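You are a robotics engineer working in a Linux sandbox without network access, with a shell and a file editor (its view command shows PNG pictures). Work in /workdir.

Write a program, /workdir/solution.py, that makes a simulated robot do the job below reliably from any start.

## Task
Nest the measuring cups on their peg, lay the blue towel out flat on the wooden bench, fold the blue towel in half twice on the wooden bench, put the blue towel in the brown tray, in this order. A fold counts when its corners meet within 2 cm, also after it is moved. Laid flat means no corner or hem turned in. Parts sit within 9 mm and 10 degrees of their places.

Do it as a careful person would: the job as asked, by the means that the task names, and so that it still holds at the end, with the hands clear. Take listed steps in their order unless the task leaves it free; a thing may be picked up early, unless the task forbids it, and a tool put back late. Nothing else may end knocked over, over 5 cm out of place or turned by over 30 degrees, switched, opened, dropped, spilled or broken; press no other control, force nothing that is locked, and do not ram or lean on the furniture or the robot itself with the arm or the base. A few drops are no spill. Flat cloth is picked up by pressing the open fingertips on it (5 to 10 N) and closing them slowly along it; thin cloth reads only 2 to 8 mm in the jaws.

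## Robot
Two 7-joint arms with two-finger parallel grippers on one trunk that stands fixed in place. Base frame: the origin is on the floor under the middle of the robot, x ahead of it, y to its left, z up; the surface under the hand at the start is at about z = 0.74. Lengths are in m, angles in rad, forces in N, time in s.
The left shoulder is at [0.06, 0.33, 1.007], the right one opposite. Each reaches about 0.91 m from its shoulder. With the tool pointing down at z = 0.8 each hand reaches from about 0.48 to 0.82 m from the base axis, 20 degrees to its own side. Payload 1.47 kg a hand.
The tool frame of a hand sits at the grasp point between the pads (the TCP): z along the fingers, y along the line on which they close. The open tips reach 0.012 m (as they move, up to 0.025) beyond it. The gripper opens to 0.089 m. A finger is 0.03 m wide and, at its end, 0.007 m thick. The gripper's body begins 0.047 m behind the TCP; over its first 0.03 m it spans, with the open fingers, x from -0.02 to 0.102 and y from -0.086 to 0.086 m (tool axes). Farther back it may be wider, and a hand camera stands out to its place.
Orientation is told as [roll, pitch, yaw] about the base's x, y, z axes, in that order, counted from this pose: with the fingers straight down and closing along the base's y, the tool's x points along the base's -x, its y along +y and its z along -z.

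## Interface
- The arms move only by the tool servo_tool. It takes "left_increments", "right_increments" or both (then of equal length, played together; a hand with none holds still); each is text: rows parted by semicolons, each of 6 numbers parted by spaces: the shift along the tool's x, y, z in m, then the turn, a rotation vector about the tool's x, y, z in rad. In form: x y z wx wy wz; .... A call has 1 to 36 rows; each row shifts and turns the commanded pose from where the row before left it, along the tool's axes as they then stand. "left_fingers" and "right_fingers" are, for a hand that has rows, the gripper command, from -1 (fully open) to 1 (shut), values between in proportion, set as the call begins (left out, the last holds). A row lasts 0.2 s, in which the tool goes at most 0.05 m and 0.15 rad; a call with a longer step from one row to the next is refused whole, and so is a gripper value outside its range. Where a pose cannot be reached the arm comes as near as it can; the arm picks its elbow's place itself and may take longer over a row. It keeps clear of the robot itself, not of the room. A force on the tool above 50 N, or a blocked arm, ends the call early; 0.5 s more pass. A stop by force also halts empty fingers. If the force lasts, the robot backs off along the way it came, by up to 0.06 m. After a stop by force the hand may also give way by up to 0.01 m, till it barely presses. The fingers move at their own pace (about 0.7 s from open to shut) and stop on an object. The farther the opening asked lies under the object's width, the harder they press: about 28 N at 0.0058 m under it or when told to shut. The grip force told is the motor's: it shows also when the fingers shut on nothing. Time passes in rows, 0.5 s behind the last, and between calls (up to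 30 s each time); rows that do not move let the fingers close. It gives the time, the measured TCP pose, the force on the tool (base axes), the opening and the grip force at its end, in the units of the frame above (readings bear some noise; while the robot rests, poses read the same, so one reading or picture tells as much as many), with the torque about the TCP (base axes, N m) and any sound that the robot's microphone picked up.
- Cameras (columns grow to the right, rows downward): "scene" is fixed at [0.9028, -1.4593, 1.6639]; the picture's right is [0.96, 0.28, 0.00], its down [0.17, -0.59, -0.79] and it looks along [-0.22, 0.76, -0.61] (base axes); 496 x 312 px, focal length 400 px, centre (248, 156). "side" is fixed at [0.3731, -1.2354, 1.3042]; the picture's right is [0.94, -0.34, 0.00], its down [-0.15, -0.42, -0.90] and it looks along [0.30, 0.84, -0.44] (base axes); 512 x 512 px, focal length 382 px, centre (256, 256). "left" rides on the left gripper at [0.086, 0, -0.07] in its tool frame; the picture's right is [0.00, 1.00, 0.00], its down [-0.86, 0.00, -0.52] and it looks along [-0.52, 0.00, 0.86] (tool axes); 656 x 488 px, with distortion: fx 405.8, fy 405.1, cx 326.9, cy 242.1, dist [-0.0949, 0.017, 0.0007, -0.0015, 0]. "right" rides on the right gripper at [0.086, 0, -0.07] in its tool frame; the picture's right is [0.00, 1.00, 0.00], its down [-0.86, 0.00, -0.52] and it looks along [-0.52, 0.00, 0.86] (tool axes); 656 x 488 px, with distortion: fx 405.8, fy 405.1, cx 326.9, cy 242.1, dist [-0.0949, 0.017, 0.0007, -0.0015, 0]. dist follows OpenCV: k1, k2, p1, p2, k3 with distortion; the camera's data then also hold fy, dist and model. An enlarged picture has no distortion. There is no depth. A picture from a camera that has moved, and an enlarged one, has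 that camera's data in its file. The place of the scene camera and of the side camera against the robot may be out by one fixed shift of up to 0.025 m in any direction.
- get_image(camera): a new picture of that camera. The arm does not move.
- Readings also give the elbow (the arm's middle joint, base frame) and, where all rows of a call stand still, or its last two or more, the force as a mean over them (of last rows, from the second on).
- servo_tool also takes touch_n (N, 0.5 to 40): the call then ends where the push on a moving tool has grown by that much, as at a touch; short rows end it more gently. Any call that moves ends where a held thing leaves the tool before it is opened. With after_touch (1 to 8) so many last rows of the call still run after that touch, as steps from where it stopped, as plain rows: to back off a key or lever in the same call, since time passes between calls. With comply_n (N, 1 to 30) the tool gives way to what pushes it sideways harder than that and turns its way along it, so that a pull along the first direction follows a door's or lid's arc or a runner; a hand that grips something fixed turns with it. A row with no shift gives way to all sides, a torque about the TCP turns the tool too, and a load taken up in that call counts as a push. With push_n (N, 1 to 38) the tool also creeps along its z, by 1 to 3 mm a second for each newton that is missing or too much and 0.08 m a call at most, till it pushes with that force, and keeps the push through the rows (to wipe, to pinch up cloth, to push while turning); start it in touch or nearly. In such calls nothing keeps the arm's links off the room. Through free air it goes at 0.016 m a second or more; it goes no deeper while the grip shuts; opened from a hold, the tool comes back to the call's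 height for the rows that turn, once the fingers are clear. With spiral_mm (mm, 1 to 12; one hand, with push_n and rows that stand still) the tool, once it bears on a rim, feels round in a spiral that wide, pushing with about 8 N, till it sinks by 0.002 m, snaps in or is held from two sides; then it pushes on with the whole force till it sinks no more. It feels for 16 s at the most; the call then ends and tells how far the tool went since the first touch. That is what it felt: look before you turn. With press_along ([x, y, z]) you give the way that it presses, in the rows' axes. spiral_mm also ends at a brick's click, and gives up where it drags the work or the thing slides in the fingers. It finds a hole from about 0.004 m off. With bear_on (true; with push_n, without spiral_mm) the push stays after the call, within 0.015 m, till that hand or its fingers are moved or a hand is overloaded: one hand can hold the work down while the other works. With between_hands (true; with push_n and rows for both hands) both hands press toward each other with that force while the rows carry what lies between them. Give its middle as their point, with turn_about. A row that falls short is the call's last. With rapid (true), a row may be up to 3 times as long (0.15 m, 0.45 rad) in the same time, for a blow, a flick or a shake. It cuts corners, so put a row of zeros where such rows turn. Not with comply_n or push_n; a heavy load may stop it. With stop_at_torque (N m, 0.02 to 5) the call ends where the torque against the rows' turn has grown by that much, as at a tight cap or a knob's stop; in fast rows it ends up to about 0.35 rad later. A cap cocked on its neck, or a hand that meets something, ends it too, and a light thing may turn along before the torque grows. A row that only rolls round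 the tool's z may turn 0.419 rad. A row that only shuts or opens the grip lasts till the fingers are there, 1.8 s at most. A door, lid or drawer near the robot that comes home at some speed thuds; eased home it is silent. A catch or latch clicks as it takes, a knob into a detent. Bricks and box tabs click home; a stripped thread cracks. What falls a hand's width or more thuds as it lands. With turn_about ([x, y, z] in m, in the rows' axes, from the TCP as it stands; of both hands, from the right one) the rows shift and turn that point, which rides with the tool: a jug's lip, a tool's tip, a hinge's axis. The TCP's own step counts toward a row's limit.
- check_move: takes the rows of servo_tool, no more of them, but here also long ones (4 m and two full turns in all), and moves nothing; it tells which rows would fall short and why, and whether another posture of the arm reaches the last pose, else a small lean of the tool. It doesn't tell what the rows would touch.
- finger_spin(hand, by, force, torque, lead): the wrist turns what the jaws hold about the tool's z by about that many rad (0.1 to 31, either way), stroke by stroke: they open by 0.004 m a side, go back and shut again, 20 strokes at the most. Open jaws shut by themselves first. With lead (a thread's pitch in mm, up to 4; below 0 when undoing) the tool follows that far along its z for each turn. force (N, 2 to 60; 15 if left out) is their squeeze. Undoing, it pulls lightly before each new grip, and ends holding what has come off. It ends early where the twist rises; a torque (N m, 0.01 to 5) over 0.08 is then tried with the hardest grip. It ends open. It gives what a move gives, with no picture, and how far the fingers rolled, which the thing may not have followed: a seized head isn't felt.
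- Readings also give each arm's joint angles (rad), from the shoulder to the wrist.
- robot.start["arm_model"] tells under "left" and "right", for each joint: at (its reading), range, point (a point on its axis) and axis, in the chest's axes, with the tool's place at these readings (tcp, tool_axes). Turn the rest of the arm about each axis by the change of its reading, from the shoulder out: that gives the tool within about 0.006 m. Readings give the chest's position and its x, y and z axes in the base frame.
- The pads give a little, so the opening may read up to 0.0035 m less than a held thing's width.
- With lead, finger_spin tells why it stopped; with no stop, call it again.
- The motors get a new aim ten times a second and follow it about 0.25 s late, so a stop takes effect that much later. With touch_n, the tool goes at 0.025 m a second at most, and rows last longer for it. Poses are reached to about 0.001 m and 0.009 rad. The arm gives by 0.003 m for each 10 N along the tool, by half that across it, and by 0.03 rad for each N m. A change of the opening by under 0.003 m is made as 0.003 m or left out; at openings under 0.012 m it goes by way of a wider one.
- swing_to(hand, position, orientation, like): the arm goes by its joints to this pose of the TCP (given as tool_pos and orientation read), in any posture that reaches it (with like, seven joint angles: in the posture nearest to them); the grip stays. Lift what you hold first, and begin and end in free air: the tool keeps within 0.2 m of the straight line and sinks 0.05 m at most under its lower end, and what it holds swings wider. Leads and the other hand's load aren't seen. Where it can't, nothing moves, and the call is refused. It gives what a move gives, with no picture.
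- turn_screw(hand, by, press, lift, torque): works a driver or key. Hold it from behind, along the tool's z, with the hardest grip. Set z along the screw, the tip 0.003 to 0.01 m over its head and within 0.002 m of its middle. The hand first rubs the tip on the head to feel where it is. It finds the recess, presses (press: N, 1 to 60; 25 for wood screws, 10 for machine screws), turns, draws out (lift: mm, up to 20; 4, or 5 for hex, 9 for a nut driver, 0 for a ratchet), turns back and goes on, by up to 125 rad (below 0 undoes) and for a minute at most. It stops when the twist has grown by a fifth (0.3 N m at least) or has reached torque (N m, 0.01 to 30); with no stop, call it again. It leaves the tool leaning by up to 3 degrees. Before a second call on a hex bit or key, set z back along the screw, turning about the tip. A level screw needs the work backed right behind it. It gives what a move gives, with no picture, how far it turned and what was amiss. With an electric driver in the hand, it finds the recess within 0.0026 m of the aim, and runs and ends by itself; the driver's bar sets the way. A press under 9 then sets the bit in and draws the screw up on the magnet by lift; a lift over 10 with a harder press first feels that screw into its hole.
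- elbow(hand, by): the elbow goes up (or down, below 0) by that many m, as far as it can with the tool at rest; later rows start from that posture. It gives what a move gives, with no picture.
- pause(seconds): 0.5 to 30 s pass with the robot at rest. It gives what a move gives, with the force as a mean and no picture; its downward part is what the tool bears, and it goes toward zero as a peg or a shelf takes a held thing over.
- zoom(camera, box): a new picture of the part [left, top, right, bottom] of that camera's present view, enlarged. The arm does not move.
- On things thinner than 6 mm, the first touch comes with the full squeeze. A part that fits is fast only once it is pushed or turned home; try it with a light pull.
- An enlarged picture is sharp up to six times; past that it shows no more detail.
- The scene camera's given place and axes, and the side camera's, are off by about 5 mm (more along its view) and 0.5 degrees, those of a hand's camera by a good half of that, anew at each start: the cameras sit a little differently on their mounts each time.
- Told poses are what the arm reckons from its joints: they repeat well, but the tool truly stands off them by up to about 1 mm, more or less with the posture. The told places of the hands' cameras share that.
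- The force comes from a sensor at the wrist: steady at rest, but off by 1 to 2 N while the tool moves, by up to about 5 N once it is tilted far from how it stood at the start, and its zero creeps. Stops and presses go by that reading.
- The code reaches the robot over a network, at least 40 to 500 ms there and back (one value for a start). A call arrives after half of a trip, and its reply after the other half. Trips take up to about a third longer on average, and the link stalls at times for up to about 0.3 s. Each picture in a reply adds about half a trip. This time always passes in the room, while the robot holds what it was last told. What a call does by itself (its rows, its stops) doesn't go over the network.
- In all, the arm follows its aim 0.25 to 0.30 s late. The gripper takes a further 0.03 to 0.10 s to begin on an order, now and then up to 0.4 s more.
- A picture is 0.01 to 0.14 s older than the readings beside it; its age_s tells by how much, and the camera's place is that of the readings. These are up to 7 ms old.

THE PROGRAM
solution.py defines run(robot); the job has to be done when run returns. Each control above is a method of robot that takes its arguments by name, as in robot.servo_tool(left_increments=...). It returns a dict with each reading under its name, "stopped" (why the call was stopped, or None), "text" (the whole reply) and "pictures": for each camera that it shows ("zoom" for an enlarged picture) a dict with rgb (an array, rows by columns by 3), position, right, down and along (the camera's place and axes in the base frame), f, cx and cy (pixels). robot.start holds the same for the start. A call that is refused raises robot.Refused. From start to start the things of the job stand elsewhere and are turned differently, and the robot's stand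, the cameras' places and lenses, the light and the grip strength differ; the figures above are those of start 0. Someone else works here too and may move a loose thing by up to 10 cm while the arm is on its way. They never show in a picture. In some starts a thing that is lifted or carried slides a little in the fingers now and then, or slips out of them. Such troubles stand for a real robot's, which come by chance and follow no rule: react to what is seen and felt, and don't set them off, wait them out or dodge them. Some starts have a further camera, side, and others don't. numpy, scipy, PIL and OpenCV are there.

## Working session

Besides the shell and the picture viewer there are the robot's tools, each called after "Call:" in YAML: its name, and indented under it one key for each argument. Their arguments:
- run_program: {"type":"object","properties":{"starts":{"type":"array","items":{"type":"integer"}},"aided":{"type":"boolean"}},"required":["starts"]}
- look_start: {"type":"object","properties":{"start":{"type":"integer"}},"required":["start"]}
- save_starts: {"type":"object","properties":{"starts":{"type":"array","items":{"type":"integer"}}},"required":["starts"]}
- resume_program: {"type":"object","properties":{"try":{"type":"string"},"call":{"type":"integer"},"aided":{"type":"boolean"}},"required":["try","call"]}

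Start 0 reads:
time: 0.0
left_tool_pos: [0.3455, 0.1849, 1.1053]
left_orientation: [0.0, 0.0, 0.002]
left_contact_force: [0.0, 0.0, 0.0]
left_moment: [0.0, 0.0, 0.0]
left_opening: 0.0888
left_gripper_force: 0.0
left_joint angles: [0.909, -0.557, -0.309, 2.126, -0.161, 1.552, -2.492]
left_elbow: [0.0032, 0.4289, 1.2821]
right_tool_pos: [0.431, -0.1695, 1.0186]
right_orientation: [0.002, 0.0, 0.0]
right_contact_force: [0.0, 0.0, 0.0]
right_moment: [0.0, 0.0, 0.0]
right_opening: 0.0888
right_gripper_force: 0.1
right_joint angles: [1.442, -0.422, -0.881, 2.14, -0.333, 1.295, -2.443]
right_elbow: [0.089, -0.424, 1.2879]
chest position: [0.0002, 0.0, 1.0071]
chest axes: [[1.0, 0.0004, 0.0], [-0.0004, 1.0, 0.0], [0.0, 0.0, 1.0]]
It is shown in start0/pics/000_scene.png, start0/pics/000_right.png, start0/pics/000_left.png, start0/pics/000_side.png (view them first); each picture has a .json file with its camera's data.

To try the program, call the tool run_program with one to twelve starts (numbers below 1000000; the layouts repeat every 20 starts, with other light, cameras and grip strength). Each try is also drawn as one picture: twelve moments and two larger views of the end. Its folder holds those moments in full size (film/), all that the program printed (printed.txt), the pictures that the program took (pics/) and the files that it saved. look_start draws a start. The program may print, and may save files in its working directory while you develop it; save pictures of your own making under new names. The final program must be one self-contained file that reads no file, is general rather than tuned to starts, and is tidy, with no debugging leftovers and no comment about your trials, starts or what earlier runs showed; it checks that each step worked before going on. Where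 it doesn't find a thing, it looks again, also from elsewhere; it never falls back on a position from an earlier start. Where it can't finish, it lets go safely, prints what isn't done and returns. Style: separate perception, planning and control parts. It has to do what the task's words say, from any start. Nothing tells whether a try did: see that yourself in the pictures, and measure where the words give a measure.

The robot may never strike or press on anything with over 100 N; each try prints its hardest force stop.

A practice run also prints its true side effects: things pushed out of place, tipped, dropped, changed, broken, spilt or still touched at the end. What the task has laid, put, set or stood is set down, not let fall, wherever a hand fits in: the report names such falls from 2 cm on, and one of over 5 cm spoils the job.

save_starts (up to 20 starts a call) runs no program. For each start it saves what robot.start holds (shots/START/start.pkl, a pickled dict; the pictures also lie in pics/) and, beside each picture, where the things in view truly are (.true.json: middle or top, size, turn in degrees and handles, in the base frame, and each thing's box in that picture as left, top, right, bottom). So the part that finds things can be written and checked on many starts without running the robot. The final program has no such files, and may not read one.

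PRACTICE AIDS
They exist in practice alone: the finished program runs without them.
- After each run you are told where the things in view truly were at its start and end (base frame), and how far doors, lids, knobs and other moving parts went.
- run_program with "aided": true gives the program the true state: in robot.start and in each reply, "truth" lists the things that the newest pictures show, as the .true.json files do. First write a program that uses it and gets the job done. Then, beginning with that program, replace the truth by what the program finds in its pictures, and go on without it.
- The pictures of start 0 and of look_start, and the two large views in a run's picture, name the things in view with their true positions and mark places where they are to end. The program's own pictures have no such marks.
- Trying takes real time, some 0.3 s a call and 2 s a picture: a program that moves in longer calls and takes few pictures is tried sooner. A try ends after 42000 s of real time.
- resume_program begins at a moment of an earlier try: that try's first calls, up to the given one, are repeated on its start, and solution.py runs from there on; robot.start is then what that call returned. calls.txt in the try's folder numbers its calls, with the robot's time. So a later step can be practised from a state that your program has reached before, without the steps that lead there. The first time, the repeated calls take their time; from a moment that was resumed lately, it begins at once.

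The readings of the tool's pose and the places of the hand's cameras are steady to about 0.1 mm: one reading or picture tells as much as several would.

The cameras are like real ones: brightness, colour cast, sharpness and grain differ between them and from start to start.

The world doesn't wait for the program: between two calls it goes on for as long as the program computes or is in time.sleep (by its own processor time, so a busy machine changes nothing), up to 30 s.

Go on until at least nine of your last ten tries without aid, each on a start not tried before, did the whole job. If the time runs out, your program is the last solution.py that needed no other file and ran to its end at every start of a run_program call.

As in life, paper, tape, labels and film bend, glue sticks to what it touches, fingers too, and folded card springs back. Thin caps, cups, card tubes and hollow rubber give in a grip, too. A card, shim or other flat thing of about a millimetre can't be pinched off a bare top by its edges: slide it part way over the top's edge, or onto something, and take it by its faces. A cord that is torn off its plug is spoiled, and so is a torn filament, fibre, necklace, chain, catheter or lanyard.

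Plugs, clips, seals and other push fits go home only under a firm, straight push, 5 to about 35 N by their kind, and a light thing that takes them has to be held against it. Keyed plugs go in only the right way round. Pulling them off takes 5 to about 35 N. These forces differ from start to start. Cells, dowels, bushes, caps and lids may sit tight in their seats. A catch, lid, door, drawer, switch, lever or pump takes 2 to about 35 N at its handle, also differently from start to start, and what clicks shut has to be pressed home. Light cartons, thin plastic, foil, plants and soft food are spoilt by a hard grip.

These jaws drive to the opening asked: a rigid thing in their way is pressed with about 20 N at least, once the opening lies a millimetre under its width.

```bash
cd /workdir; ls -laR . | head -50; nproc; free -g; python3 -c "import sys; print(sys.version)"; pip list 2>/dev/null
```

```text
.:
total 16
drwxr-xr-x  4 agent agent 4096 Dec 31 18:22 .
drwxr-xr-x 22 root  root  4096 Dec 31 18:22 ..
drwxr-xr-x  2 agent agent 4096 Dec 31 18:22 pics
drwxr-xr-x  3 agent agent 4096 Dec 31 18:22 start0

./pics:
total 8
drwxr-xr-x 2 agent agent 4096 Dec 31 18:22 .
drwxr-xr-x 4 agent agent 4096 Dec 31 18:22 ..

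./start0:
total 12
drwxr-xr-x 3 agent agent 4096 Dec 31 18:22 .
drwxr-xr-x 4 agent agent 4096 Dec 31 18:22 ..
drwxr-xr-x 2 agent agent 4096 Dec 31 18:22 pics

./start0/pics:
total 1320
drwxr-xr-x 2 agent agent   4096 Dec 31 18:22 .
drwxr-xr-x 3 agent agent   4096 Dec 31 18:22 ..
-rw-r--r-- 1 agent agent    271 Jan  1  1970 000_left.json
-rw-r--r-- 1 agent agent 337915 Jan  1  1970 000_left.png
-rw-r--r-- 1 agent agent    275 Jan  1  1970 000_right.json
-rw-r--r-- 1 agent agent 403083 Jan  1  1970 000_right.png
-rw-r--r-- 1 agent agent    194 Jan  1  1970 000_scene.json
-rw-r--r-- 1 agent agent 219255 Jan  1  1970 000_scene.png
-rw-r--r-- 1 agent agent    199 Jan  1  1970 000_side.json
-rw-r--r-- 1 agent agent 359778 Jan  1  1970 000_side.png
2
               total        used        free      shared  buff/cache   available
Mem:               3           0           3           0           0           3
Swap:              0           0           0
3.13.15 (main, Aug  5 2026, 12:25:43) [GCC 15.3.0]
```

View /workdir/start0/pics/000_scene.png

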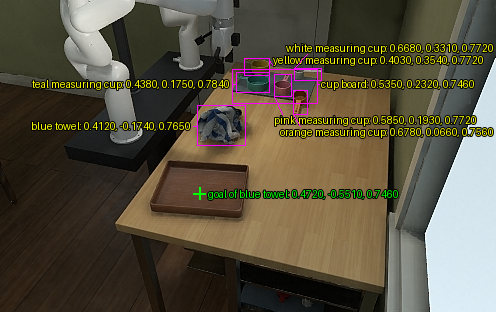

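View /workdir/start0/pics/000_right.png

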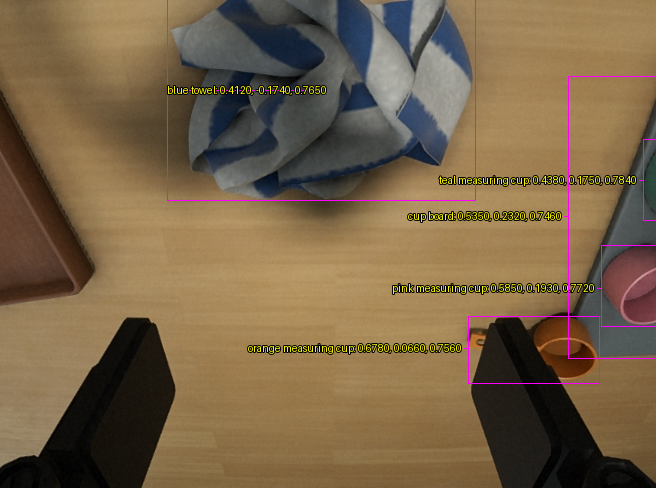

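View /workdir/start0/pics/000_left.png

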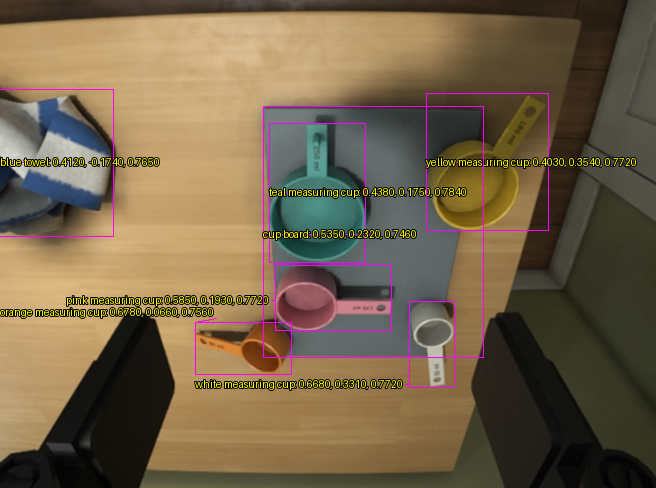

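View /workdir/start0/pics/000_side.png

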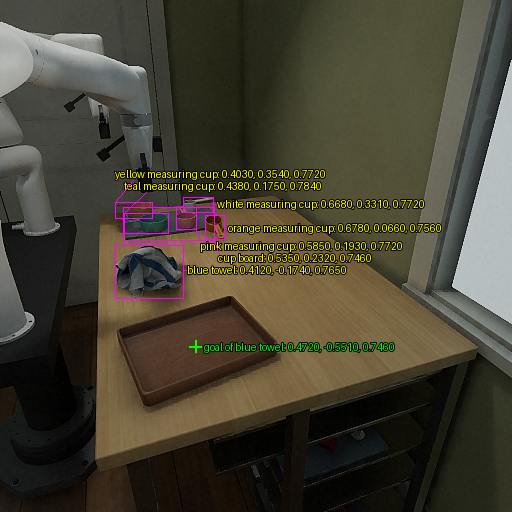

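Call:
save_starts:
  starts: [0,1,2,3,4,5,6,7,8,9,10,11,12,13,14,15,16,17,18,19]

```text
shots/0: start.pkl, pics/000_scene.true.json, pics/000_right.true.json, pics/000_left.true.json, pics/000_side.true.json
shots/1: start.pkl, pics/000_scene.true.json, pics/000_right.true.json, pics/000_left.true.json, pics/000_side.true.json
shots/2: start.pkl, pics/000_scene.true.json, pics/000_right.true.json, pics/000_left.true.json, pics/000_side.true.json
shots/3: start.pkl, pics/000_scene.true.json, pics/000_right.true.json, pics/000_left.true.json, pics/000_side.true.json
shots/4: start.pkl, pics/000_scene.true.json, pics/000_right.true.json, pics/000_left.true.json, pics/000_side.true.json
shots/5: start.pkl, pics/000_scene.true.json, pics/000_right.true.json, pics/000_left.true.json, pics/000_side.true.json
shots/6: start.pkl, pics/000_scene.true.json, pics/000_right.true.json, pics/000_left.true.json, pics/000_side.true.json
shots/7: start.pkl, pics/000_scene.true.json, pics/000_right.true.json, pics/000_left.true.json, pics/000_side.true.json
shots/8: start.pkl, pics/000_scene.true.json, pics/000_right.true.json, pics/000_left.true.json, pics/000_side.true.json
shots/9: start.pkl, pics/000_scene.true.json, pics/000_right.true.json, pics/000_left.true.json, pics/000_side.true.json
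shots/10: start.pkl, pics/000_scene.true.json, pics/000_right.true.json, pics/000_left.true.json, pics/000_side.true.json
shots/11: start.pkl, pics/000_scene.true.json, pics/000_right.true.json, pics/000_left.true.json, pics/000_side.true.json
shots/12: start.pkl, pics/000_scene.true.json, pics/000_right.true.json, pics/000_left.true.json, pics/000_side.true.json
shots/13: start.pkl, pics/000_scene.true.json, pics/000_right.true.json, pics/000_left.true.json, pics/000_side.true.json
shots/14: start.pkl, pics/000_scene.true.json, pics/000_right.true.json, pics/000_left.true.json, pics/000_side.true.json
shots/15: start.pkl, pics/000_scene.true.json, pics/000_right.true.json, pics/000_left.true.json, pics/000_side.true.json
shots/16: start.pkl, pics/000_scene.true.json, pics/000_right.true.json, pics/000_left.true.json, pics/000_side.true.json
shots/17: start.pkl, pics/000_scene.true.json, pics/000_right.true.json, pics/000_left.true.json, pics/000_side.true.json
shots/18: start.pkl, pics/000_scene.true.json, pics/000_right.true.json, pics/000_left.true.json, pics/000_side.true.json
shots/19: start.pkl, pics/000_scene.true.json, pics/000_right.true.json, pics/000_left.true.json, pics/000_side.true.json
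```

```bash
cd /workdir; cat start0/pics/*.json; python3 -c "
import numpy, scipy, cv2, PIL
print(numpy.__version__, scipy.__version__, cv2.__version__, PIL.__version__)
for m in ['matplotlib','sklearn','skimage','torch','mujoco','numba']:
    try:
        __import__(m); print(m,'ok')
    except Exception as e: print(m,'no')
"; which gcc g++ cc
```

```text
{"position": [0.2588, 0.1845, 1.1751], "right": [-0.0019, 1.0, 0.0015], "down": [0.856, 0.0008, 0.5171], "along": [0.5171, 0.0023, -0.856], "f": 405.8, "cx": 326.9, "cy": 242.1, "fy": 405.1, "dist": [-0.0949, 0.017, 0.0007, -0.0015, 0], "model": "radial", "age_s": 0.096}{"position": [0.3444, -0.1698, 1.0897], "right": [-0.0009, 1.0, 0.0027], "down": [0.8555, -0.0006, 0.5178], "along": [0.5178, 0.0027, -0.8555], "f": 405.8, "cx": 326.9, "cy": 242.1, "fy": 405.1, "dist": [-0.0949, 0.017, 0.0007, -0.0015, 0], "model": "radial", "age_s": 0.086}{"position": [0.9028, -1.4593, 1.6639], "right": [0.9596, 0.2814, 0.0], "down": [0.1718, -0.5858, -0.792], "along": [-0.2229, 0.76, -0.6105], "f": 399.9, "cx": 248.0, "cy": 156.0, "age_s": 0.11}{"position": [0.3731, -1.2354, 1.3042], "right": [0.9409, -0.3387, 0.0], "down": [-0.1502, -0.4171, -0.8964], "along": [0.3036, 0.8434, -0.4433], "f": 381.5, "cx": 256.0, "cy": 256.0, "age_s": 0.082}2.3.5 1.16.1 4.12.0 12.3.0
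matplotlib no
sklearn no
skimage no
torch no
mujoco ok
numba nowhich: no gcc in (/usr/local/sbin:/usr/local/bin:/usr/sbin:/usr/bin:/sbin:/bin)
which: no g++ in (/usr/local/sbin:/usr/local/bin:/usr/sbin:/usr/bin:/sbin:/bin)
which: no cc in (/usr/local/sbin:/usr/local/bin:/usr/sbin:/usr/bin:/sbin:/bin)
```

```bash
cd /workdir; ls -la shots/0 shots/0/pics; cat shots/0/pics/*.true.json; python3 -c "
import pickle
d=pickle.load(open('shots/0/start.pkl','rb'))
for k,v in d.items():
    if k=='pictures':
        for c,p in v.items(): print(c,{a:(b if a!='rgb' else b.shape) for a,b in p.items()})
    else: print(k,repr(v))
"
```

```text
shots/0:
total 3116
drwxr-xr-x  3 agent agent    4096 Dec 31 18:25 .
drwxr-xr-x 22 agent agent    4096 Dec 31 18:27 ..
drwxr-xr-x  2 agent agent    4096 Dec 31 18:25 pics
-rw-r--r--  1 agent agent 3176722 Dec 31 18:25 start.pkl

shots/0/pics:
total 1352
drwxr-xr-x 2 agent agent   4096 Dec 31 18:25 .
drwxr-xr-x 3 agent agent   4096 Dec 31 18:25 ..
-rw-r--r-- 1 agent agent    271 Jan  1  1970 000_left.json
-rw-r--r-- 1 agent agent 343688 Jan  1  1970 000_left.png
-rw-r--r-- 1 agent agent   1616 Jan  1  1970 000_left.true.json
-rw-r--r-- 1 agent agent    275 Jan  1  1970 000_right.json
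-rw-r--r-- 1 agent agent 418791 Jan  1  1970 000_right.png
-rw-r--r-- 1 agent agent   1559 Jan  1  1970 000_right.true.json
-rw-r--r-- 1 agent agent    194 Jan  1  1970 000_scene.json
-rw-r--r-- 1 agent agent 209939 Jan  1  1970 000_scene.png
-rw-r--r-- 1 agent agent   1608 Jan  1  1970 000_scene.true.json
-rw-r--r-- 1 agent agent    199 Jan  1  1970 000_side.json
-rw-r--r-- 1 agent agent 360929 Jan  1  1970 000_side.png
-rw-r--r-- 1 agent agent   1618 Jan  1  1970 000_side.true.json
{"time_s": 0.0, "things": [{"name": "teal measuring cup", "centre": [0.438, 0.175, 0.784], "size": [0.104, 0.155, 0.064], "yaw": -91.0, "tilt": 0, "foot_top_z": [0.752, 0.816], "box": [269, 123, 365, 262]}, {"name": "yellow measuring cup", "centre": [0.403, 0.354, 0.772], "size": [0.09, 0.148, 0.04], "yaw": -114.0, "tilt": 0, "foot_top_z": [0.752, 0.792], "box": [426, 93, 548, 230]}, {"name": "pink measuring cup", "centre": [0.585, 0.193, 0.772], "size": [0.076, 0.141, 0.04], "yaw": 179.0, "tilt": 0, "foot_top_z": [0.752, 0.792], "box": [275, 265, 391, 330]}, {"name": "orange measuring cup", "centre": [0.678, 0.066, 0.756], "size": [0.063, 0.135, 0.04], "yaw": 1.0, "tilt": 19, "foot_top_z": [0.714, 0.798], "box": [195, 322, 291, 374]}, {"name": "white measuring cup", "centre": [0.668, 0.331, 0.772], "size": [0.052, 0.129, 0.04], "yaw": 101.0, "tilt": 0, "foot_top_z": [0.752, 0.792], "box": [409, 301, 454, 387]}, {"name": "blue towel", "centre": [0.412, -0.174, 0.765], "corners": [[0.338, -0.086, 0.75], [0.359, -0.29, 0.742], [0.475, -0.284, 0.747], [0.462, -0.076, 0.77]], "top_z": 0.815, "own_corners": [[0.491, -0.258, 0.741], [0.449, -0.118, 0.76], [0.411, -0.122, 0.815], [0.359, -0.29, 0.742]], "lies_open": 0.22, "box": [-17, 89, 113, 236]}, {"name": "wooden bench", "top": [0.665, -0.16, 0.74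], "size": [1.18, 0.78], "yaw": -90.0}, {"name": "linen tray", "top": [0.472, -0.551, 0.746], "size": [0.213, 0.278], "yaw": -80.0}, {"name": "cup board", "centre": [0.535, 0.232, 0.746], "size": [0.23, 0.36, 0.012], "yaw": -91.0, "tilt": 0, "foot_top_z": [0.74, 0.752], "box": [263, 106, 483, 357]}]}{"time_s": 0.0, "things": [{"name": "teal measuring cup", "centre": [0.438, 0.175, 0.784], "size": [0.104, 0.155, 0.064], "yaw": -91.0, "tilt": 0, "foot_top_z": [0.752, 0.816], "box": [643, 139, 668, 220]}, {"name": "yellow measuring cup", "centre": [0.403, 0.354, 0.772], "size": [0.09, 0.148, 0.04], "yaw": -114.0, "tilt": 0, "foot_top_z": [0.752, 0.792]}, {"name": "pink measuring cup", "centre": [0.585, 0.193, 0.772], "size": [0.076, 0.141, 0.04], "yaw": 179.0, "tilt": 0, "foot_top_z": [0.752, 0.792], "box": [601, 245, 668, 326]}, {"name": "orange measuring cup", "centre": [0.678, 0.066, 0.756], "size": [0.063, 0.135, 0.04], "yaw": 1.0, "tilt": 19, "foot_top_z": [0.714, 0.798], "box": [468, 316, 599, 383]}, {"name": "white measuring cup", "centre": [0.668, 0.331, 0.772], "size": [0.052, 0.129, 0.04], "yaw": 101.0, "tilt": 0, "foot_top_z": [0.752, 0.792]}, {"name": "blue towel", "centre": [0.412, -0.174, 0.765], "corners": [[0.338, -0.086, 0.75], [0.359, -0.29, 0.742], [0.475, -0.284, 0.747], [0.462, -0.076, 0.77]], "top_z": 0.815, "own_corners": [[0.491, -0.258, 0.741], [0.449, -0.118, 0.76], [0.411, -0.122, 0.815], [0.359, -0.29, 0.742]], "lies_open": 0.22, "box": [167, -16, 475, 200]}, {"name": "wooden bench", "top": [0.665, -0.16, 0.74], "size": [1.18, 0.78], "yaw": -90.0}, {"name": "linen tray", "top": [0.472, -0.551, 0.746], "size": [0.213, 0.278], "yaw": -80.0}, {"name": "cup board", "centre": [0.535, 0.232, 0.746], "size": [0.23, 0.36, 0.012], "yaw": -91.0, "tilt": 0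, "foot_top_z": [0.74, 0.752], "box": [568, 76, 666, 358]}]}{"time_s": 0.0, "things": [{"name": "teal measuring cup", "centre": [0.438, 0.175, 0.784], "size": [0.104, 0.155, 0.064], "yaw": -91.0, "tilt": 0, "foot_top_z": [0.752, 0.816], "box": [236, 72, 269, 92]}, {"name": "yellow measuring cup", "centre": [0.403, 0.354, 0.772], "size": [0.09, 0.148, 0.04], "yaw": -114.0, "tilt": 0, "foot_top_z": [0.752, 0.792], "box": [244, 58, 269, 75]}, {"name": "pink measuring cup", "centre": [0.585, 0.193, 0.772], "size": [0.076, 0.141, 0.04], "yaw": 179.0, "tilt": 0, "foot_top_z": [0.752, 0.792], "box": [274, 74, 291, 96]}, {"name": "orange measuring cup", "centre": [0.678, 0.066, 0.756], "size": [0.063, 0.135, 0.04], "yaw": 1.0, "tilt": 19, "foot_top_z": [0.714, 0.798], "box": [293, 90, 307, 114]}, {"name": "white measuring cup", "centre": [0.668, 0.331, 0.772], "size": [0.052, 0.129, 0.04], "yaw": 101.0, "tilt": 0, "foot_top_z": [0.752, 0.792], "box": [294, 68, 321, 80]}, {"name": "blue towel", "centre": [0.412, -0.174, 0.765], "corners": [[0.338, -0.086, 0.75], [0.359, -0.29, 0.742], [0.475, -0.284, 0.747], [0.462, -0.076, 0.77]], "top_z": 0.815, "own_corners": [[0.491, -0.258, 0.741], [0.449, -0.118, 0.76], [0.411, -0.122, 0.815], [0.359, -0.29, 0.742]], "lies_open": 0.22, "box": [197, 105, 245, 145]}, {"name": "wooden bench", "top": [0.665, -0.16, 0.74], "size": [1.18, 0.78], "yaw": -90.0}, {"name": "linen tray", "top": [0.472, -0.551, 0.746], "size": [0.213, 0.278], "yaw": -80.0}, {"name": "cup board", "centre": [0.535, 0.232, 0.746], "size": [0.23, 0.36, 0.012], "yaw": -91.0, "tilt": 0, "foot_top_z": [0.74, 0.752], "box": [232, 69, 317, 103]}]}{"time_s": 0.0, "things": [{"name": "teal measuring cup", "centre": [0.438, 0.175, 0.784], "size": [0.104, 0.155, 0.064], "yaw": -91.0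, "tilt": 0, "foot_top_z": [0.752, 0.816], "box": [124, 213, 168, 233]}, {"name": "yellow measuring cup", "centre": [0.403, 0.354, 0.772], "size": [0.09, 0.148, 0.04], "yaw": -114.0, "tilt": 0, "foot_top_z": [0.752, 0.792], "box": [115, 202, 152, 218]}, {"name": "pink measuring cup", "centre": [0.585, 0.193, 0.772], "size": [0.076, 0.141, 0.04], "yaw": 179.0, "tilt": 0, "foot_top_z": [0.752, 0.792], "box": [176, 207, 196, 229]}, {"name": "orange measuring cup", "centre": [0.678, 0.066, 0.756], "size": [0.063, 0.135, 0.04], "yaw": 1.0, "tilt": 19, "foot_top_z": [0.714, 0.798], "box": [205, 215, 224, 239]}, {"name": "white measuring cup", "centre": [0.668, 0.331, 0.772], "size": [0.052, 0.129, 0.04], "yaw": 101.0, "tilt": 0, "foot_top_z": [0.752, 0.792], "box": [183, 197, 213, 212]}, {"name": "blue towel", "centre": [0.412, -0.174, 0.765], "corners": [[0.338, -0.086, 0.75], [0.359, -0.29, 0.742], [0.475, -0.284, 0.747], [0.462, -0.076, 0.77]], "top_z": 0.815, "own_corners": [[0.491, -0.258, 0.741], [0.449, -0.118, 0.76], [0.411, -0.122, 0.815], [0.359, -0.29, 0.742]], "lies_open": 0.22, "box": [115, 245, 183, 298]}, {"name": "wooden bench", "top": [0.665, -0.16, 0.74], "size": [1.18, 0.78], "yaw": -90.0}, {"name": "linen tray", "top": [0.472, -0.551, 0.746], "size": [0.213, 0.278], "yaw": -80.0}, {"name": "cup board", "centre": [0.535, 0.232, 0.746], "size": [0.23, 0.36, 0.012], "yaw": -91.0, "tilt": 0, "foot_top_z": [0.74, 0.752], "box": [123, 207, 214, 240]}]}stopped None
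text 'time: 0.0\nleft_tool_pos: [0.3455, 0.1849, 1.1053]\nleft_orientation: [0.0, 0.0, 0.002]\nleft_contact_force: [0.0, 0.0, 0.0]\nleft_moment: [0.0, 0.0, 0.0]\nleft_opening: 0.0888\nleft_gripper_force: 0.0\nleft_joint angles: [0.909, -0.557, -0.309, 2.126, -0.161, 1.552, -2.492]\nleft_elbow: [0.0032, 0.4289, 1.2821]\nright_tool_pos: [0.431, -0.1695, 1.0186]\nright_orientation: [0.002, 0.0, 0.0]\nright_contact_force: [0.0, 0.0, 0.0]\nright_moment: [0.0, 0.0, 0.0]\nright_opening: 0.0888\nright_gripper_force: 0.1\nright_joint angles: [1.442, -0.422, -0.881, 2.14, -0.333, 1.295, -2.443]\nright_elbow: [0.089, -0.424, 1.2879]\nchest position: [0.0002, 0.0, 1.0071]\nchest axes: [[1.0, 0.0004, 0.0], [-0.0004, 1.0, 0.0], [0.0, 0.0, 1.0]]'
time 0.0
left_tool_pos [0.3455, 0.1849, 1.1053]
left_orientation [0.0, 0.0, 0.002]
left_contact_force [0.0, 0.0, 0.0]
left_moment [0.0, 0.0, 0.0]
left_opening 0.0888
left_gripper_force 0.0
left_joint angles [0.909, -0.557, -0.309, 2.126, -0.161, 1.552, -2.492]
left_elbow [0.0032, 0.4289, 1.2821]
right_tool_pos [0.431, -0.1695, 1.0186]
right_orientation [0.002, 0.0, 0.0]
right_contact_force [0.0, 0.0, 0.0]
right_moment [0.0, 0.0, 0.0]
right_opening 0.0888
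right_gripper_force 0.1
right_joint angles [1.442, -0.422, -0.881, 2.14, -0.333, 1.295, -2.443]
right_elbow [0.089, -0.424, 1.2879]
chest position [0.0002, 0.0, 1.0071]
chest axes [[1.0, 0.0004, 0.0], [-0.0004, 1.0, 0.0], [0.0, 0.0, 1.0]]
scene {'position': array([ 0.9028, -1.4593,  1.6639]), 'right': array([0.9596, 0.2814, 0.    ]), 'down': array([ 0.1718, -0.5858, -0.792 ]), 'along': array([-0.2229,  0.76  , -0.6105]), 'f': 399.9, 'cx': 248.0, 'cy': 156.0, 'age_s': 0.11, 'rgb': (312, 496, 3)}
right {'position': array([ 0.3444, -0.1698,  1.0897]), 'right': array([-9.0e-04,  1.0e+00,  2.7e-03]), 'down': array([ 8.555e-01, -6.000e-04,  5.178e-01]), 'along': array([ 0.5178,  0.0027, -0.8555]), 'f': 405.8, 'cx': 326.9, 'cy': 242.1, 'fy': 405.1, 'dist': array([-0.0949,  0.017 ,  0.0007, -0.0015,  0.    ]), 'model': 'radial', 'age_s': 0.086, 'rgb': (488, 656, 3)}
left {'position': array([0.2588, 0.1845, 1.1751]), 'right': array([-0.0019,  1.    ,  0.0015]), 'down': array([8.560e-01, 8.000e-04, 5.171e-01]), 'along': array([ 0.5171,  0.0023, -0.856 ]), 'f': 405.8, 'cx': 326.9, 'cy': 242.1, 'fy': 405.1, 'dist': array([-0.0949,  0.017 ,  0.0007, -0.0015,  0.    ]), 'model': 'radial', 'age_s': 0.096, 'rgb': (488, 656, 3)}
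side {'position': array([ 0.3731, -1.2354,  1.3042]), 'right': array([ 0.9409, -0.3387,  0.    ]), 'down': array([-0.1502, -0.4171, -0.8964]), 'along': array([ 0.3036,  0.8434, -0.4433]), 'f': 381.5, 'cx': 256.0, 'cy': 256.0, 'age_s': 0.082, 'rgb': (512, 512, 3)}
arm_model {'left': {'at': [0.90967, -0.55763, -0.30823, 2.12599, -0.16109, 1.55195, -2.49198], 'range': [[-3.05433, 3.05433], [-2.02458, 2.05949], [-3.05433, 3.05433], [-0.05236, 3.15905], [-3.05433, 3.05433], [-1.65806, 3.10669], [-3.05433, 3.05433]], 'point': [[0.06, 0.33, 0.0], [0.06, 0.33, 0.0], [-0.0352, 0.4524, 0.2486], [0.0034, 0.4286, 0.2751], [0.2849, 0.2308, 0.3451], [0.2849, 0.2308, 0.3451], [0.3455, 0.1848, 0.2482]], 'axis': [[0.0, 0.0, -1.0], [0.7892, 0.6141, 0.0], [0.3249, -0.4176, -0.8485], [0.594, 0.7883, -0.1605], [-0.7967, 0.6041, 0.0188], [0.6043, 0.7968, -0.0001], [-0.0001, 0.0001, 1.0]], 'slides': [False, False, False, False, False, False, False], 'tcp': [0.3455, 0.1848, 0.0984], 'tool_axes': [[-1.0, -0.0009, -0.0001], [-0.0009, 1.0, -0.0001], [0.0001, -0.0001, -1.0]]}, 'right': {'at': [1.44129, -0.42167, -0.88191, 2.13942, -0.33406, 1.29416, -2.44294], 'range': [[-3.05433, 3.05433], [-2.02458, 2.05949], [-3.05433, 3.05433], [-0.05236, 3.15905], [-3.05433, 3.05433], [-1.65806, 3.10669], [-3.05433, 3.05433]], 'point': [[0.06, -0.33, 0.0], [0.06, -0.33, 0.0], [0.0445, -0.4489, 0.2673], [0.0886, -0.4239, 0.281], [0.3726, -0.2186, 0.2583], [0.3726, -0.2186, 0.2583], [0.4308, -0.1696, 0.1613]], 'axis': [[0.0, 0.0, 1.0], [-0.9916, 0.1292, 0.0], [-0.0529, -0.4058, 0.9124], [-0.5393, 0.7806, 0.3159], [0.7367, 0.6191, -0.2721], [-0.6433, 0.7657, 0.0004], [0.0006, 0.001, -1.0]], 'slides': [False, False, False, False, False, False, False], 'tcp': [0.4309, -0.1695, 0.0115], 'tool_axes': [[-1.0, 0.0, -0.0006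], [0.0, 1.0, 0.001], [0.0006, 0.001, -1.0]]}}
```

```bash
cd /workdir; mkdir -p tmp; cat > tools_sheet.py <<'E'
import sys, cv2, numpy as np
def sheet(ims, cols, out, scale=1.0, labels=None):
    ims=[cv2.resize(i,None,fx=scale,fy=scale,interpolation=cv2.INTER_AREA if scale<1 else cv2.INTER_CUBIC) for i in ims]
    h=max(i.shape[0] for i in ims); w=max(i.shape[1] for i in ims)
    rows=(len(ims)+cols-1)//cols
    S=np.zeros((rows*h,cols*w,3),np.uint8)
    for k,i in enumerate(ims):
        r,c=divmod(k,cols); S[r*h:r*h+i.shape[0],c*w:c*w+i.shape[1]]=i
        if labels: cv2.putText(S,str(labels[k]),(c*w+4,r*h+16),cv2.FONT_HERSHEY_SIMPLEX,0.5,(0,255,255),1,cv2.LINE_AA)
    cv2.imwrite(out,S)
E
python3 -c "
from tools_sheet import *
for cam in ['scene','left','right']:
    ims=[cv2.imread(f'shots/{s}/pics/000_{cam}.png') for s in range(20)]
    sheet(ims,4,f'tmp/all_{cam}.png',1.0 if cam=='scene' else 0.7,list(range(20)))
import json
for s in range(20):
    d=json.load(open(f'shots/{s}/pics/000_scene.true.json'))
    print('---',s)
    for t in d['things']:
        t.pop('box',None); 
        if 'towel' in t['name']: t.pop('corners'); t.pop('own_corners')
        print('  ',' '.join(str(v) for v in t.values()))
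"
```

```text
--- 0
   teal measuring cup [0.438, 0.175, 0.784] [0.104, 0.155, 0.064] -91.0 0 [0.752, 0.816]
   yellow measuring cup [0.403, 0.354, 0.772] [0.09, 0.148, 0.04] -114.0 0 [0.752, 0.792]
   pink measuring cup [0.585, 0.193, 0.772] [0.076, 0.141, 0.04] 179.0 0 [0.752, 0.792]
   orange measuring cup [0.678, 0.066, 0.756] [0.063, 0.135, 0.04] 1.0 19 [0.714, 0.798]
   white measuring cup [0.668, 0.331, 0.772] [0.052, 0.129, 0.04] 101.0 0 [0.752, 0.792]
   blue towel [0.412, -0.174, 0.765] 0.815 0.22
   wooden bench [0.665, -0.16, 0.74] [1.18, 0.78] -90.0
   linen tray [0.472, -0.551, 0.746] [0.213, 0.278] -80.0
   cup board [0.535, 0.232, 0.746] [0.23, 0.36, 0.012] -91.0 0 [0.74, 0.752]
--- 1
   teal measuring cup [0.376, 0.245, 0.784] [0.104, 0.155, 0.064] -93.0 0 [0.752, 0.816]
   yellow measuring cup [0.342, 0.414, 0.774] [0.09, 0.148, 0.04] -36.0 13 [0.735, 0.813]
   pink measuring cup [0.528, 0.246, 0.772] [0.076, 0.141, 0.04] -163.0 0 [0.752, 0.792]
   orange measuring cup [0.742, 0.291, 0.76] [0.063, 0.135, 0.04] 142.0 0 [0.74, 0.78]
   white measuring cup [0.556, 0.413, 0.772] [0.052, 0.129, 0.04] -145.0 0 [0.752, 0.792]
   blue towel [0.448, -0.02, 0.759] 0.805 0.29
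   wooden bench [0.665, -0.06, 0.74] [1.18, 0.78] -90.0
   linen tray [0.459, -0.418, 0.746] [0.213, 0.278] -103.0
   cup board [0.476, 0.299, 0.746] [0.23, 0.36, 0.012] -93.0 0 [0.74, 0.752]
--- 2
   teal measuring cup [0.344, 0.186, 0.784] [0.104, 0.155, 0.064] -90.0 0 [0.752, 0.816]
   yellow measuring cup [0.354, 0.348, 0.772] [0.09, 0.148, 0.04] 158.0 0 [0.752, 0.792]
   pink measuring cup [0.491, 0.205, 0.772] [0.076, 0.141, 0.04] 180.0 0 [0.752, 0.792]
   orange measuring cup [0.602, 0.197, 0.772] [0.063, 0.135, 0.04] 23.0 0 [0.752, 0.792]
   white measuring cup [0.57, 0.346, 0.772] [0.052, 0.129, 0.04] 124.0 0 [0.752, 0.792]
   blue towel [0.403, -0.055, 0.761] 0.812 0.27
   wooden bench [0.615, -0.11, 0.74] [1.18, 0.78] -90.0
   linen tray [0.424, -0.418, 0.746] [0.213, 0.278] -94.0
   cup board [0.441, 0.244, 0.746] [0.23, 0.36, 0.012] -90.0 0 [0.74, 0.752]
   brown tray [0.424, -0.418, 0.757] [0.225, 0.29, 0.035] -94.0 0 [0.74, 0.775]
--- 3
   teal measuring cup [0.407, 0.136, 0.784] [0.104, 0.155, 0.064] -15.0 0 [0.752, 0.816]
   yellow measuring cup [0.496, 0.399, 0.768] [0.09, 0.148, 0.04] 101.0 14 [0.735, 0.801]
   pink measuring cup [0.535, 0.227, 0.772] [0.076, 0.141, 0.04] -180.0 0 [0.752, 0.792]
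   orange measuring cup [0.712, 0.135, 0.756] [0.063, 0.135, 0.04] 69.0 20 [0.713, 0.799]
   white measuring cup [0.661, 0.321, 0.772] [0.052, 0.129, 0.04] 21.0 0 [0.752, 0.792]
   blue towel [0.475, -0.034, 0.759] 0.808 0.33
   wooden bench [0.665, -0.11, 0.74] [1.18, 0.78] -90.0
   linen tray [0.472, -0.387, 0.746] [0.213, 0.278] -108.0
   cup board [0.485, 0.265, 0.746] [0.23, 0.36, 0.012] -90.0 0 [0.74, 0.752]
   brown tray [0.472, -0.387, 0.757] [0.225, 0.29, 0.035] -108.0 0 [0.74, 0.775]
--- 4
   teal measuring cup [0.352, 0.195, 0.784] [0.104, 0.155, 0.064] -29.0 0 [0.752, 0.816]
   yellow measuring cup [0.383, 0.382, 0.772] [0.09, 0.148, 0.04] 137.0 0 [0.752, 0.792]
   pink measuring cup [0.511, 0.243, 0.772] [0.076, 0.141, 0.04] 173.0 0 [0.752, 0.792]
   orange measuring cup [0.641, 0.104, 0.757] [0.063, 0.135, 0.04] 31.0 19 [0.714, 0.799]
   white measuring cup [0.627, 0.388, 0.772] [0.052, 0.129, 0.04] 152.0 0 [0.752, 0.792]
   blue towel [0.422, -0.187, 0.761] 0.807 0.26
   wooden bench [0.615, -0.11, 0.74] [1.18, 0.78] -90.0
   linen tray [0.398, -0.419, 0.746] [0.213, 0.278] -80.0
   cup board [0.466, 0.288, 0.746] [0.23, 0.36, 0.012] -97.0 0 [0.74, 0.752]
   brown tray [0.398, -0.419, 0.757] [0.225, 0.29, 0.035] -80.0 0 [0.74, 0.775]
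--- 5
   teal measuring cup [0.367, 0.225, 0.784] [0.104, 0.155, 0.064] -28.0 0 [0.752, 0.816]
   yellow measuring cup [0.42, 0.469, 0.772] [0.09, 0.148, 0.04] 180.0 0 [0.752, 0.792]
   pink measuring cup [0.514, 0.297, 0.772] [0.076, 0.141, 0.04] 175.0 0 [0.752, 0.792]
   orange measuring cup [0.704, 0.246, 0.757] [0.063, 0.135, 0.04] 71.0 14 [0.721, 0.794]
   white measuring cup [0.582, 0.455, 0.772] [0.052, 0.129, 0.04] 111.0 0 [0.752, 0.792]
   blue towel [0.445, -0.039, 0.761] 0.807 0.29
   wooden bench [0.615, -0.06, 0.74] [1.18, 0.78] -90.0
   linen tray [0.395, -0.432, 0.746] [0.213, 0.278] -91.0
   cup board [0.468, 0.34, 0.746] [0.23, 0.36, 0.012] -95.0 0 [0.74, 0.752]
--- 6
   teal measuring cup [0.335, 0.226, 0.784] [0.104, 0.155, 0.064] -100.0 0 [0.752, 0.816]
   yellow measuring cup [0.357, 0.465, 0.764] [0.09, 0.148, 0.04] 147.0 17 [0.719, 0.809]
   pink measuring cup [0.498, 0.286, 0.772] [0.076, 0.141, 0.04] -178.0 0 [0.752, 0.792]
   orange measuring cup [0.682, 0.187, 0.757] [0.063, 0.135, 0.04] 66.0 16 [0.718, 0.796]
   white measuring cup [0.595, 0.387, 0.772] [0.052, 0.129, 0.04] -168.0 0 [0.752, 0.792]
   blue towel [0.435, -0.12, 0.762] 0.811 0.26
   wooden bench [0.615, -0.06, 0.74] [1.18, 0.78] -90.0
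   linen tray [0.428, -0.435, 0.746] [0.213, 0.278] -88.0
   cup board [0.447, 0.323, 0.746] [0.23, 0.36, 0.012] -88.0 0 [0.74, 0.752]
--- 7
   teal measuring cup [0.349, 0.186, 0.784] [0.104, 0.155, 0.064] -88.0 0 [0.752, 0.816]
   yellow measuring cup [0.309, 0.345, 0.772] [0.09, 0.148, 0.04] 79.0 0 [0.752, 0.792]
   pink measuring cup [0.495, 0.211, 0.772] [0.076, 0.141, 0.04] -178.0 0 [0.752, 0.792]
   orange measuring cup [0.645, 0.115, 0.765] [0.063, 0.135, 0.04] -14.0 17 [0.733, 0.797]
   white measuring cup [0.565, 0.345, 0.772] [0.052, 0.129, 0.04] 81.0 0 [0.752, 0.792]
   blue towel [0.412, -0.042, 0.763] 0.81 0.24
   wooden bench [0.615, -0.11, 0.74] [1.18, 0.78] -90.0
   linen tray [0.434, -0.468, 0.746] [0.213, 0.278] -91.0
   cup board [0.443, 0.248, 0.746] [0.23, 0.36, 0.012] -88.0 0 [0.74, 0.752]
--- 8
   teal measuring cup [0.386, 0.244, 0.784] [0.104, 0.155, 0.064] -91.0 0 [0.752, 0.816]
   yellow measuring cup [0.339, 0.402, 0.772] [0.09, 0.148, 0.04] 115.0 0 [0.752, 0.792]
   pink measuring cup [0.518, 0.217, 0.772] [0.076, 0.141, 0.04] 180.0 0 [0.752, 0.792]
   orange measuring cup [0.74, 0.286, 0.76] [0.063, 0.135, 0.04] 86.0 0 [0.74, 0.78]
   white measuring cup [0.579, 0.368, 0.772] [0.052, 0.129, 0.04] 114.0 0 [0.752, 0.792]
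   blue towel [0.522, -0.045, 0.761] 0.807 0.3
   wooden bench [0.665, -0.06, 0.74] [1.18, 0.78] -90.0
   linen tray [0.459, -0.446, 0.746] [0.213, 0.278] -95.0
   cup board [0.483, 0.301, 0.746] [0.23, 0.36, 0.012] -91.0 0 [0.74, 0.752]
--- 9
   teal measuring cup [0.313, 0.208, 0.784] [0.104, 0.155, 0.064] -72.0 0 [0.752, 0.816]
   yellow measuring cup [0.353, 0.383, 0.772] [0.09, 0.148, 0.04] -106.0 0 [0.752, 0.792]
   pink measuring cup [0.5, 0.227, 0.772] [0.076, 0.141, 0.04] 177.0 0 [0.752, 0.792]
   orange measuring cup [0.645, 0.184, 0.772] [0.063, 0.135, 0.04] 65.0 0 [0.752, 0.792]
   white measuring cup [0.531, 0.425, 0.759] [0.052, 0.129, 0.04] -168.0 88 [0.723, 0.795]
   blue towel [0.495, -0.078, 0.762] 0.806 0.29
   wooden bench [0.615, -0.11, 0.74] [1.18, 0.78] -90.0
   linen tray [0.407, -0.401, 0.746] [0.213, 0.278] -79.0
   cup board [0.452, 0.268, 0.746] [0.23, 0.36, 0.012] -93.0 0 [0.74, 0.752]
--- 10
   teal measuring cup [0.348, 0.191, 0.784] [0.104, 0.155, 0.064] 13.0 0 [0.752, 0.816]
   yellow measuring cup [0.253, 0.378, 0.772] [0.09, 0.148, 0.04] -159.0 0 [0.752, 0.792]
   pink measuring cup [0.49, 0.241, 0.772] [0.076, 0.141, 0.04] -178.0 0 [0.752, 0.792]
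   orange measuring cup [0.651, 0.224, 0.762] [0.063, 0.135, 0.04] 150.0 21 [0.722, 0.802]
   white measuring cup [0.445, 0.413, 0.772] [0.052, 0.129, 0.04] 175.0 0 [0.752, 0.792]
   blue towel [0.452, -0.117, 0.761] 0.806 0.26
   wooden bench [0.615, -0.11, 0.74] [1.18, 0.78] -90.0
   linen tray [0.425, -0.451, 0.746] [0.213, 0.278] -79.0
   cup board [0.439, 0.279, 0.746] [0.23, 0.36, 0.012] -88.0 0 [0.74, 0.752]
   brown tray [0.425, -0.451, 0.757] [0.225, 0.29, 0.035] -79.0 0 [0.74, 0.775]
--- 11
   teal measuring cup [0.38, 0.239, 0.784] [0.104, 0.155, 0.064] -95.0 0 [0.752, 0.816]
   yellow measuring cup [0.357, 0.411, 0.772] [0.09, 0.148, 0.04] 110.0 0 [0.752, 0.792]
   pink measuring cup [0.547, 0.182, 0.772] [0.076, 0.141, 0.04] -36.0 0 [0.752, 0.792]
   orange measuring cup [0.685, 0.122, 0.756] [0.063, 0.135, 0.04] 25.0 19 [0.714, 0.799]
   white measuring cup [0.564, 0.385, 0.772] [0.052, 0.129, 0.04] 65.0 0 [0.752, 0.792]
   blue towel [0.438, -0.072, 0.76] 0.805 0.27
   wooden bench [0.665, -0.06, 0.74] [1.18, 0.78] -90.0
   linen tray [0.474, -0.368, 0.746] [0.213, 0.278] -69.0
   cup board [0.482, 0.288, 0.746] [0.23, 0.36, 0.012] -95.0 0 [0.74, 0.752]
--- 12
   teal measuring cup [0.353, 0.239, 0.784] [0.104, 0.155, 0.064] -90.0 0 [0.752, 0.816]
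   yellow measuring cup [0.31, 0.407, 0.772] [0.09, 0.148, 0.04] -144.0 0 [0.752, 0.792]
   pink measuring cup [0.5, 0.259, 0.772] [0.076, 0.141, 0.04] 180.0 0 [0.752, 0.792]
   orange measuring cup [0.694, 0.174, 0.76] [0.063, 0.135, 0.04] 103.0 0 [0.74, 0.78]
   white measuring cup [0.497, 0.416, 0.772] [0.052, 0.129, 0.04] -168.0 0 [0.752, 0.792]
   blue towel [0.445, -0.128, 0.759] 0.804 0.3
   wooden bench [0.615, -0.11, 0.74] [1.18, 0.78] -90.0
   linen tray [0.419, -0.491, 0.746] [0.213, 0.278] -83.0
   cup board [0.45, 0.297, 0.746] [0.23, 0.36, 0.012] -90.0 0 [0.74, 0.752]
--- 13
   teal measuring cup [0.373, 0.189, 0.784] [0.104, 0.155, 0.064] -83.0 0 [0.752, 0.816]
   yellow measuring cup [0.336, 0.376, 0.772] [0.09, 0.148, 0.04] -141.0 0 [0.752, 0.792]
   pink measuring cup [0.505, 0.226, 0.772] [0.076, 0.141, 0.04] -173.0 0 [0.752, 0.792]
   orange measuring cup [0.685, 0.183, 0.76] [0.063, 0.135, 0.04] 51.0 17 [0.721, 0.799]
   white measuring cup [0.617, 0.324, 0.772] [0.052, 0.129, 0.04] 81.0 0 [0.752, 0.792]
   blue towel [0.371, -0.082, 0.761] 0.808 0.25
   wooden bench [0.615, -0.11, 0.74] [1.18, 0.78] -90.0
   linen tray [0.397, -0.45, 0.746] [0.213, 0.278] -85.0
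   cup board [0.451, 0.258, 0.746] [0.23, 0.36, 0.012] -83.0 0 [0.74, 0.752]
   brown tray [0.397, -0.45, 0.757] [0.225, 0.29, 0.035] -85.0 0 [0.74, 0.775]
--- 14
   teal measuring cup [0.343, 0.305, 0.784] [0.104, 0.155, 0.064] -72.0 0 [0.752, 0.816]
   yellow measuring cup [0.362, 0.467, 0.772] [0.09, 0.148, 0.04] -85.0 0 [0.752, 0.792]
   pink measuring cup [0.521, 0.374, 0.772] [0.076, 0.141, 0.04] -175.0 0 [0.752, 0.792]
   orange measuring cup [0.712, 0.319, 0.757] [0.063, 0.135, 0.04] 94.0 16 [0.718, 0.795]
   white measuring cup [0.614, 0.516, 0.772] [0.052, 0.129, 0.04] 83.0 0 [0.752, 0.792]
   blue towel [0.398, -0.031, 0.759] 0.807 0.32
   wooden bench [0.615, 0.04, 0.74] [1.18, 0.78] -90.0
   linen tray [0.425, -0.349, 0.746] [0.213, 0.278] -65.0
   cup board [0.468, 0.408, 0.746] [0.23, 0.36, 0.012] -85.0 0 [0.74, 0.752]
--- 15
   teal measuring cup [0.371, 0.283, 0.784] [0.104, 0.155, 0.064] -77.0 0 [0.752, 0.816]
   yellow measuring cup [0.34, 0.459, 0.772] [0.09, 0.148, 0.04] -125.0 0 [0.752, 0.792]
   pink measuring cup [0.528, 0.322, 0.772] [0.076, 0.141, 0.04] -134.0 0 [0.752, 0.792]
   orange measuring cup [0.703, 0.327, 0.757] [0.063, 0.135, 0.04] 111.0 16 [0.718, 0.796]
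   white measuring cup [0.527, 0.509, 0.772] [0.052, 0.129, 0.04] 163.0 0 [0.752, 0.792]
   blue towel [0.467, 0.046, 0.76] 0.806 0.28
   wooden bench [0.615, -0.01, 0.74] [1.18, 0.78] -90.0
   linen tray [0.401, -0.383, 0.746] [0.213, 0.278] -79.0
   cup board [0.451, 0.362, 0.746] [0.23, 0.36, 0.012] -77.0 0 [0.74, 0.752]
--- 16
   teal measuring cup [0.387, 0.201, 0.784] [0.104, 0.155, 0.064] -85.0 0 [0.752, 0.816]
   yellow measuring cup [0.345, 0.385, 0.769] [0.09, 0.148, 0.04] 96.0 14 [0.739, 0.8]
   pink measuring cup [0.532, 0.234, 0.772] [0.076, 0.141, 0.04] -175.0 0 [0.752, 0.792]
   orange measuring cup [0.681, 0.248, 0.76] [0.063, 0.135, 0.04] -126.0 0 [0.74, 0.78]
   white measuring cup [0.527, 0.399, 0.772] [0.052, 0.129, 0.04] 124.0 0 [0.752, 0.792]
   blue towel [0.455, -0.13, 0.76] 0.808 0.31
   wooden bench [0.615, -0.11, 0.74] [1.18, 0.78] -90.0
   linen tray [0.414, -0.437, 0.746] [0.213, 0.278] -101.0
   cup board [0.478, 0.268, 0.746] [0.23, 0.36, 0.012] -85.0 0 [0.74, 0.752]
   brown tray [0.414, -0.437, 0.757] [0.225, 0.29, 0.035] -101.0 0 [0.74, 0.775]
--- 17
   teal measuring cup [0.36, 0.23, 0.784] [0.104, 0.155, 0.064] -88.0 0 [0.752, 0.816]
   yellow measuring cup [0.313, 0.419, 0.772] [0.09, 0.148, 0.04] 177.0 0 [0.752, 0.792]
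   pink measuring cup [0.506, 0.255, 0.772] [0.076, 0.141, 0.04] -178.0 0 [0.752, 0.792]
   orange measuring cup [0.678, 0.184, 0.759] [0.063, 0.135, 0.04] 119.0 20 [0.716, 0.802]
   white measuring cup [0.534, 0.395, 0.772] [0.052, 0.129, 0.04] 119.0 0 [0.752, 0.792]
   blue towel [0.43, -0.077, 0.76] 0.803 0.28
   wooden bench [0.615, -0.11, 0.74] [1.18, 0.78] -90.0
   linen tray [0.429, -0.434, 0.746] [0.213, 0.278] -106.0
   cup board [0.454, 0.292, 0.746] [0.23, 0.36, 0.012] -88.0 0 [0.74, 0.752]
   brown tray [0.429, -0.434, 0.757] [0.225, 0.29, 0.035] -106.0 0 [0.74, 0.775]
--- 18
   teal measuring cup [0.338, 0.207, 0.784] [0.104, 0.155, 0.064] -90.0 0 [0.752, 0.816]
   yellow measuring cup [0.345, 0.406, 0.765] [0.09, 0.148, 0.04] -131.0 16 [0.723, 0.808]
   pink measuring cup [0.485, 0.227, 0.772] [0.076, 0.141, 0.04] -180.0 0 [0.752, 0.792]
   orange measuring cup [0.701, 0.2, 0.76] [0.063, 0.135, 0.04] 76.0 0 [0.74, 0.78]
   white measuring cup [0.582, 0.383, 0.772] [0.052, 0.129, 0.04] 138.0 0 [0.752, 0.792]
   blue towel [0.382, -0.082, 0.761] 0.804 0.29
   wooden bench [0.615, -0.11, 0.74] [1.18, 0.78] -90.0
   linen tray [0.434, -0.418, 0.746] [0.213, 0.278] -78.0
   cup board [0.435, 0.265, 0.746] [0.23, 0.36, 0.012] -90.0 0 [0.74, 0.752]
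   brown tray [0.434, -0.418, 0.757] [0.225, 0.29, 0.035] -78.0 0 [0.74, 0.775]
--- 19
   teal measuring cup [0.388, 0.235, 0.784] [0.104, 0.155, 0.064] -119.0 0 [0.752, 0.816]
   yellow measuring cup [0.391, 0.443, 0.762] [0.09, 0.148, 0.04] 175.0 16 [0.721, 0.803]
   pink measuring cup [0.543, 0.263, 0.772] [0.076, 0.141, 0.04] -176.0 0 [0.752, 0.792]
   orange measuring cup [0.665, 0.171, 0.772] [0.063, 0.135, 0.04] -21.0 0 [0.752, 0.792]
   white measuring cup [0.566, 0.443, 0.772] [0.052, 0.129, 0.04] 170.0 0 [0.752, 0.792]
   blue towel [0.486, -0.116, 0.762] 0.813 0.26
   wooden bench [0.665, -0.06, 0.74] [1.18, 0.78] -90.0
   linen tray [0.468, -0.441, 0.746] [0.213, 0.278] -108.0
   cup board [0.49, 0.297, 0.746] [0.23, 0.36, 0.012] -86.0 0 [0.74, 0.752]
   brown tray [0.468, -0.441, 0.757] [0.225, 0.29, 0.035] -108.0 0 [0.74, 0.775]
```

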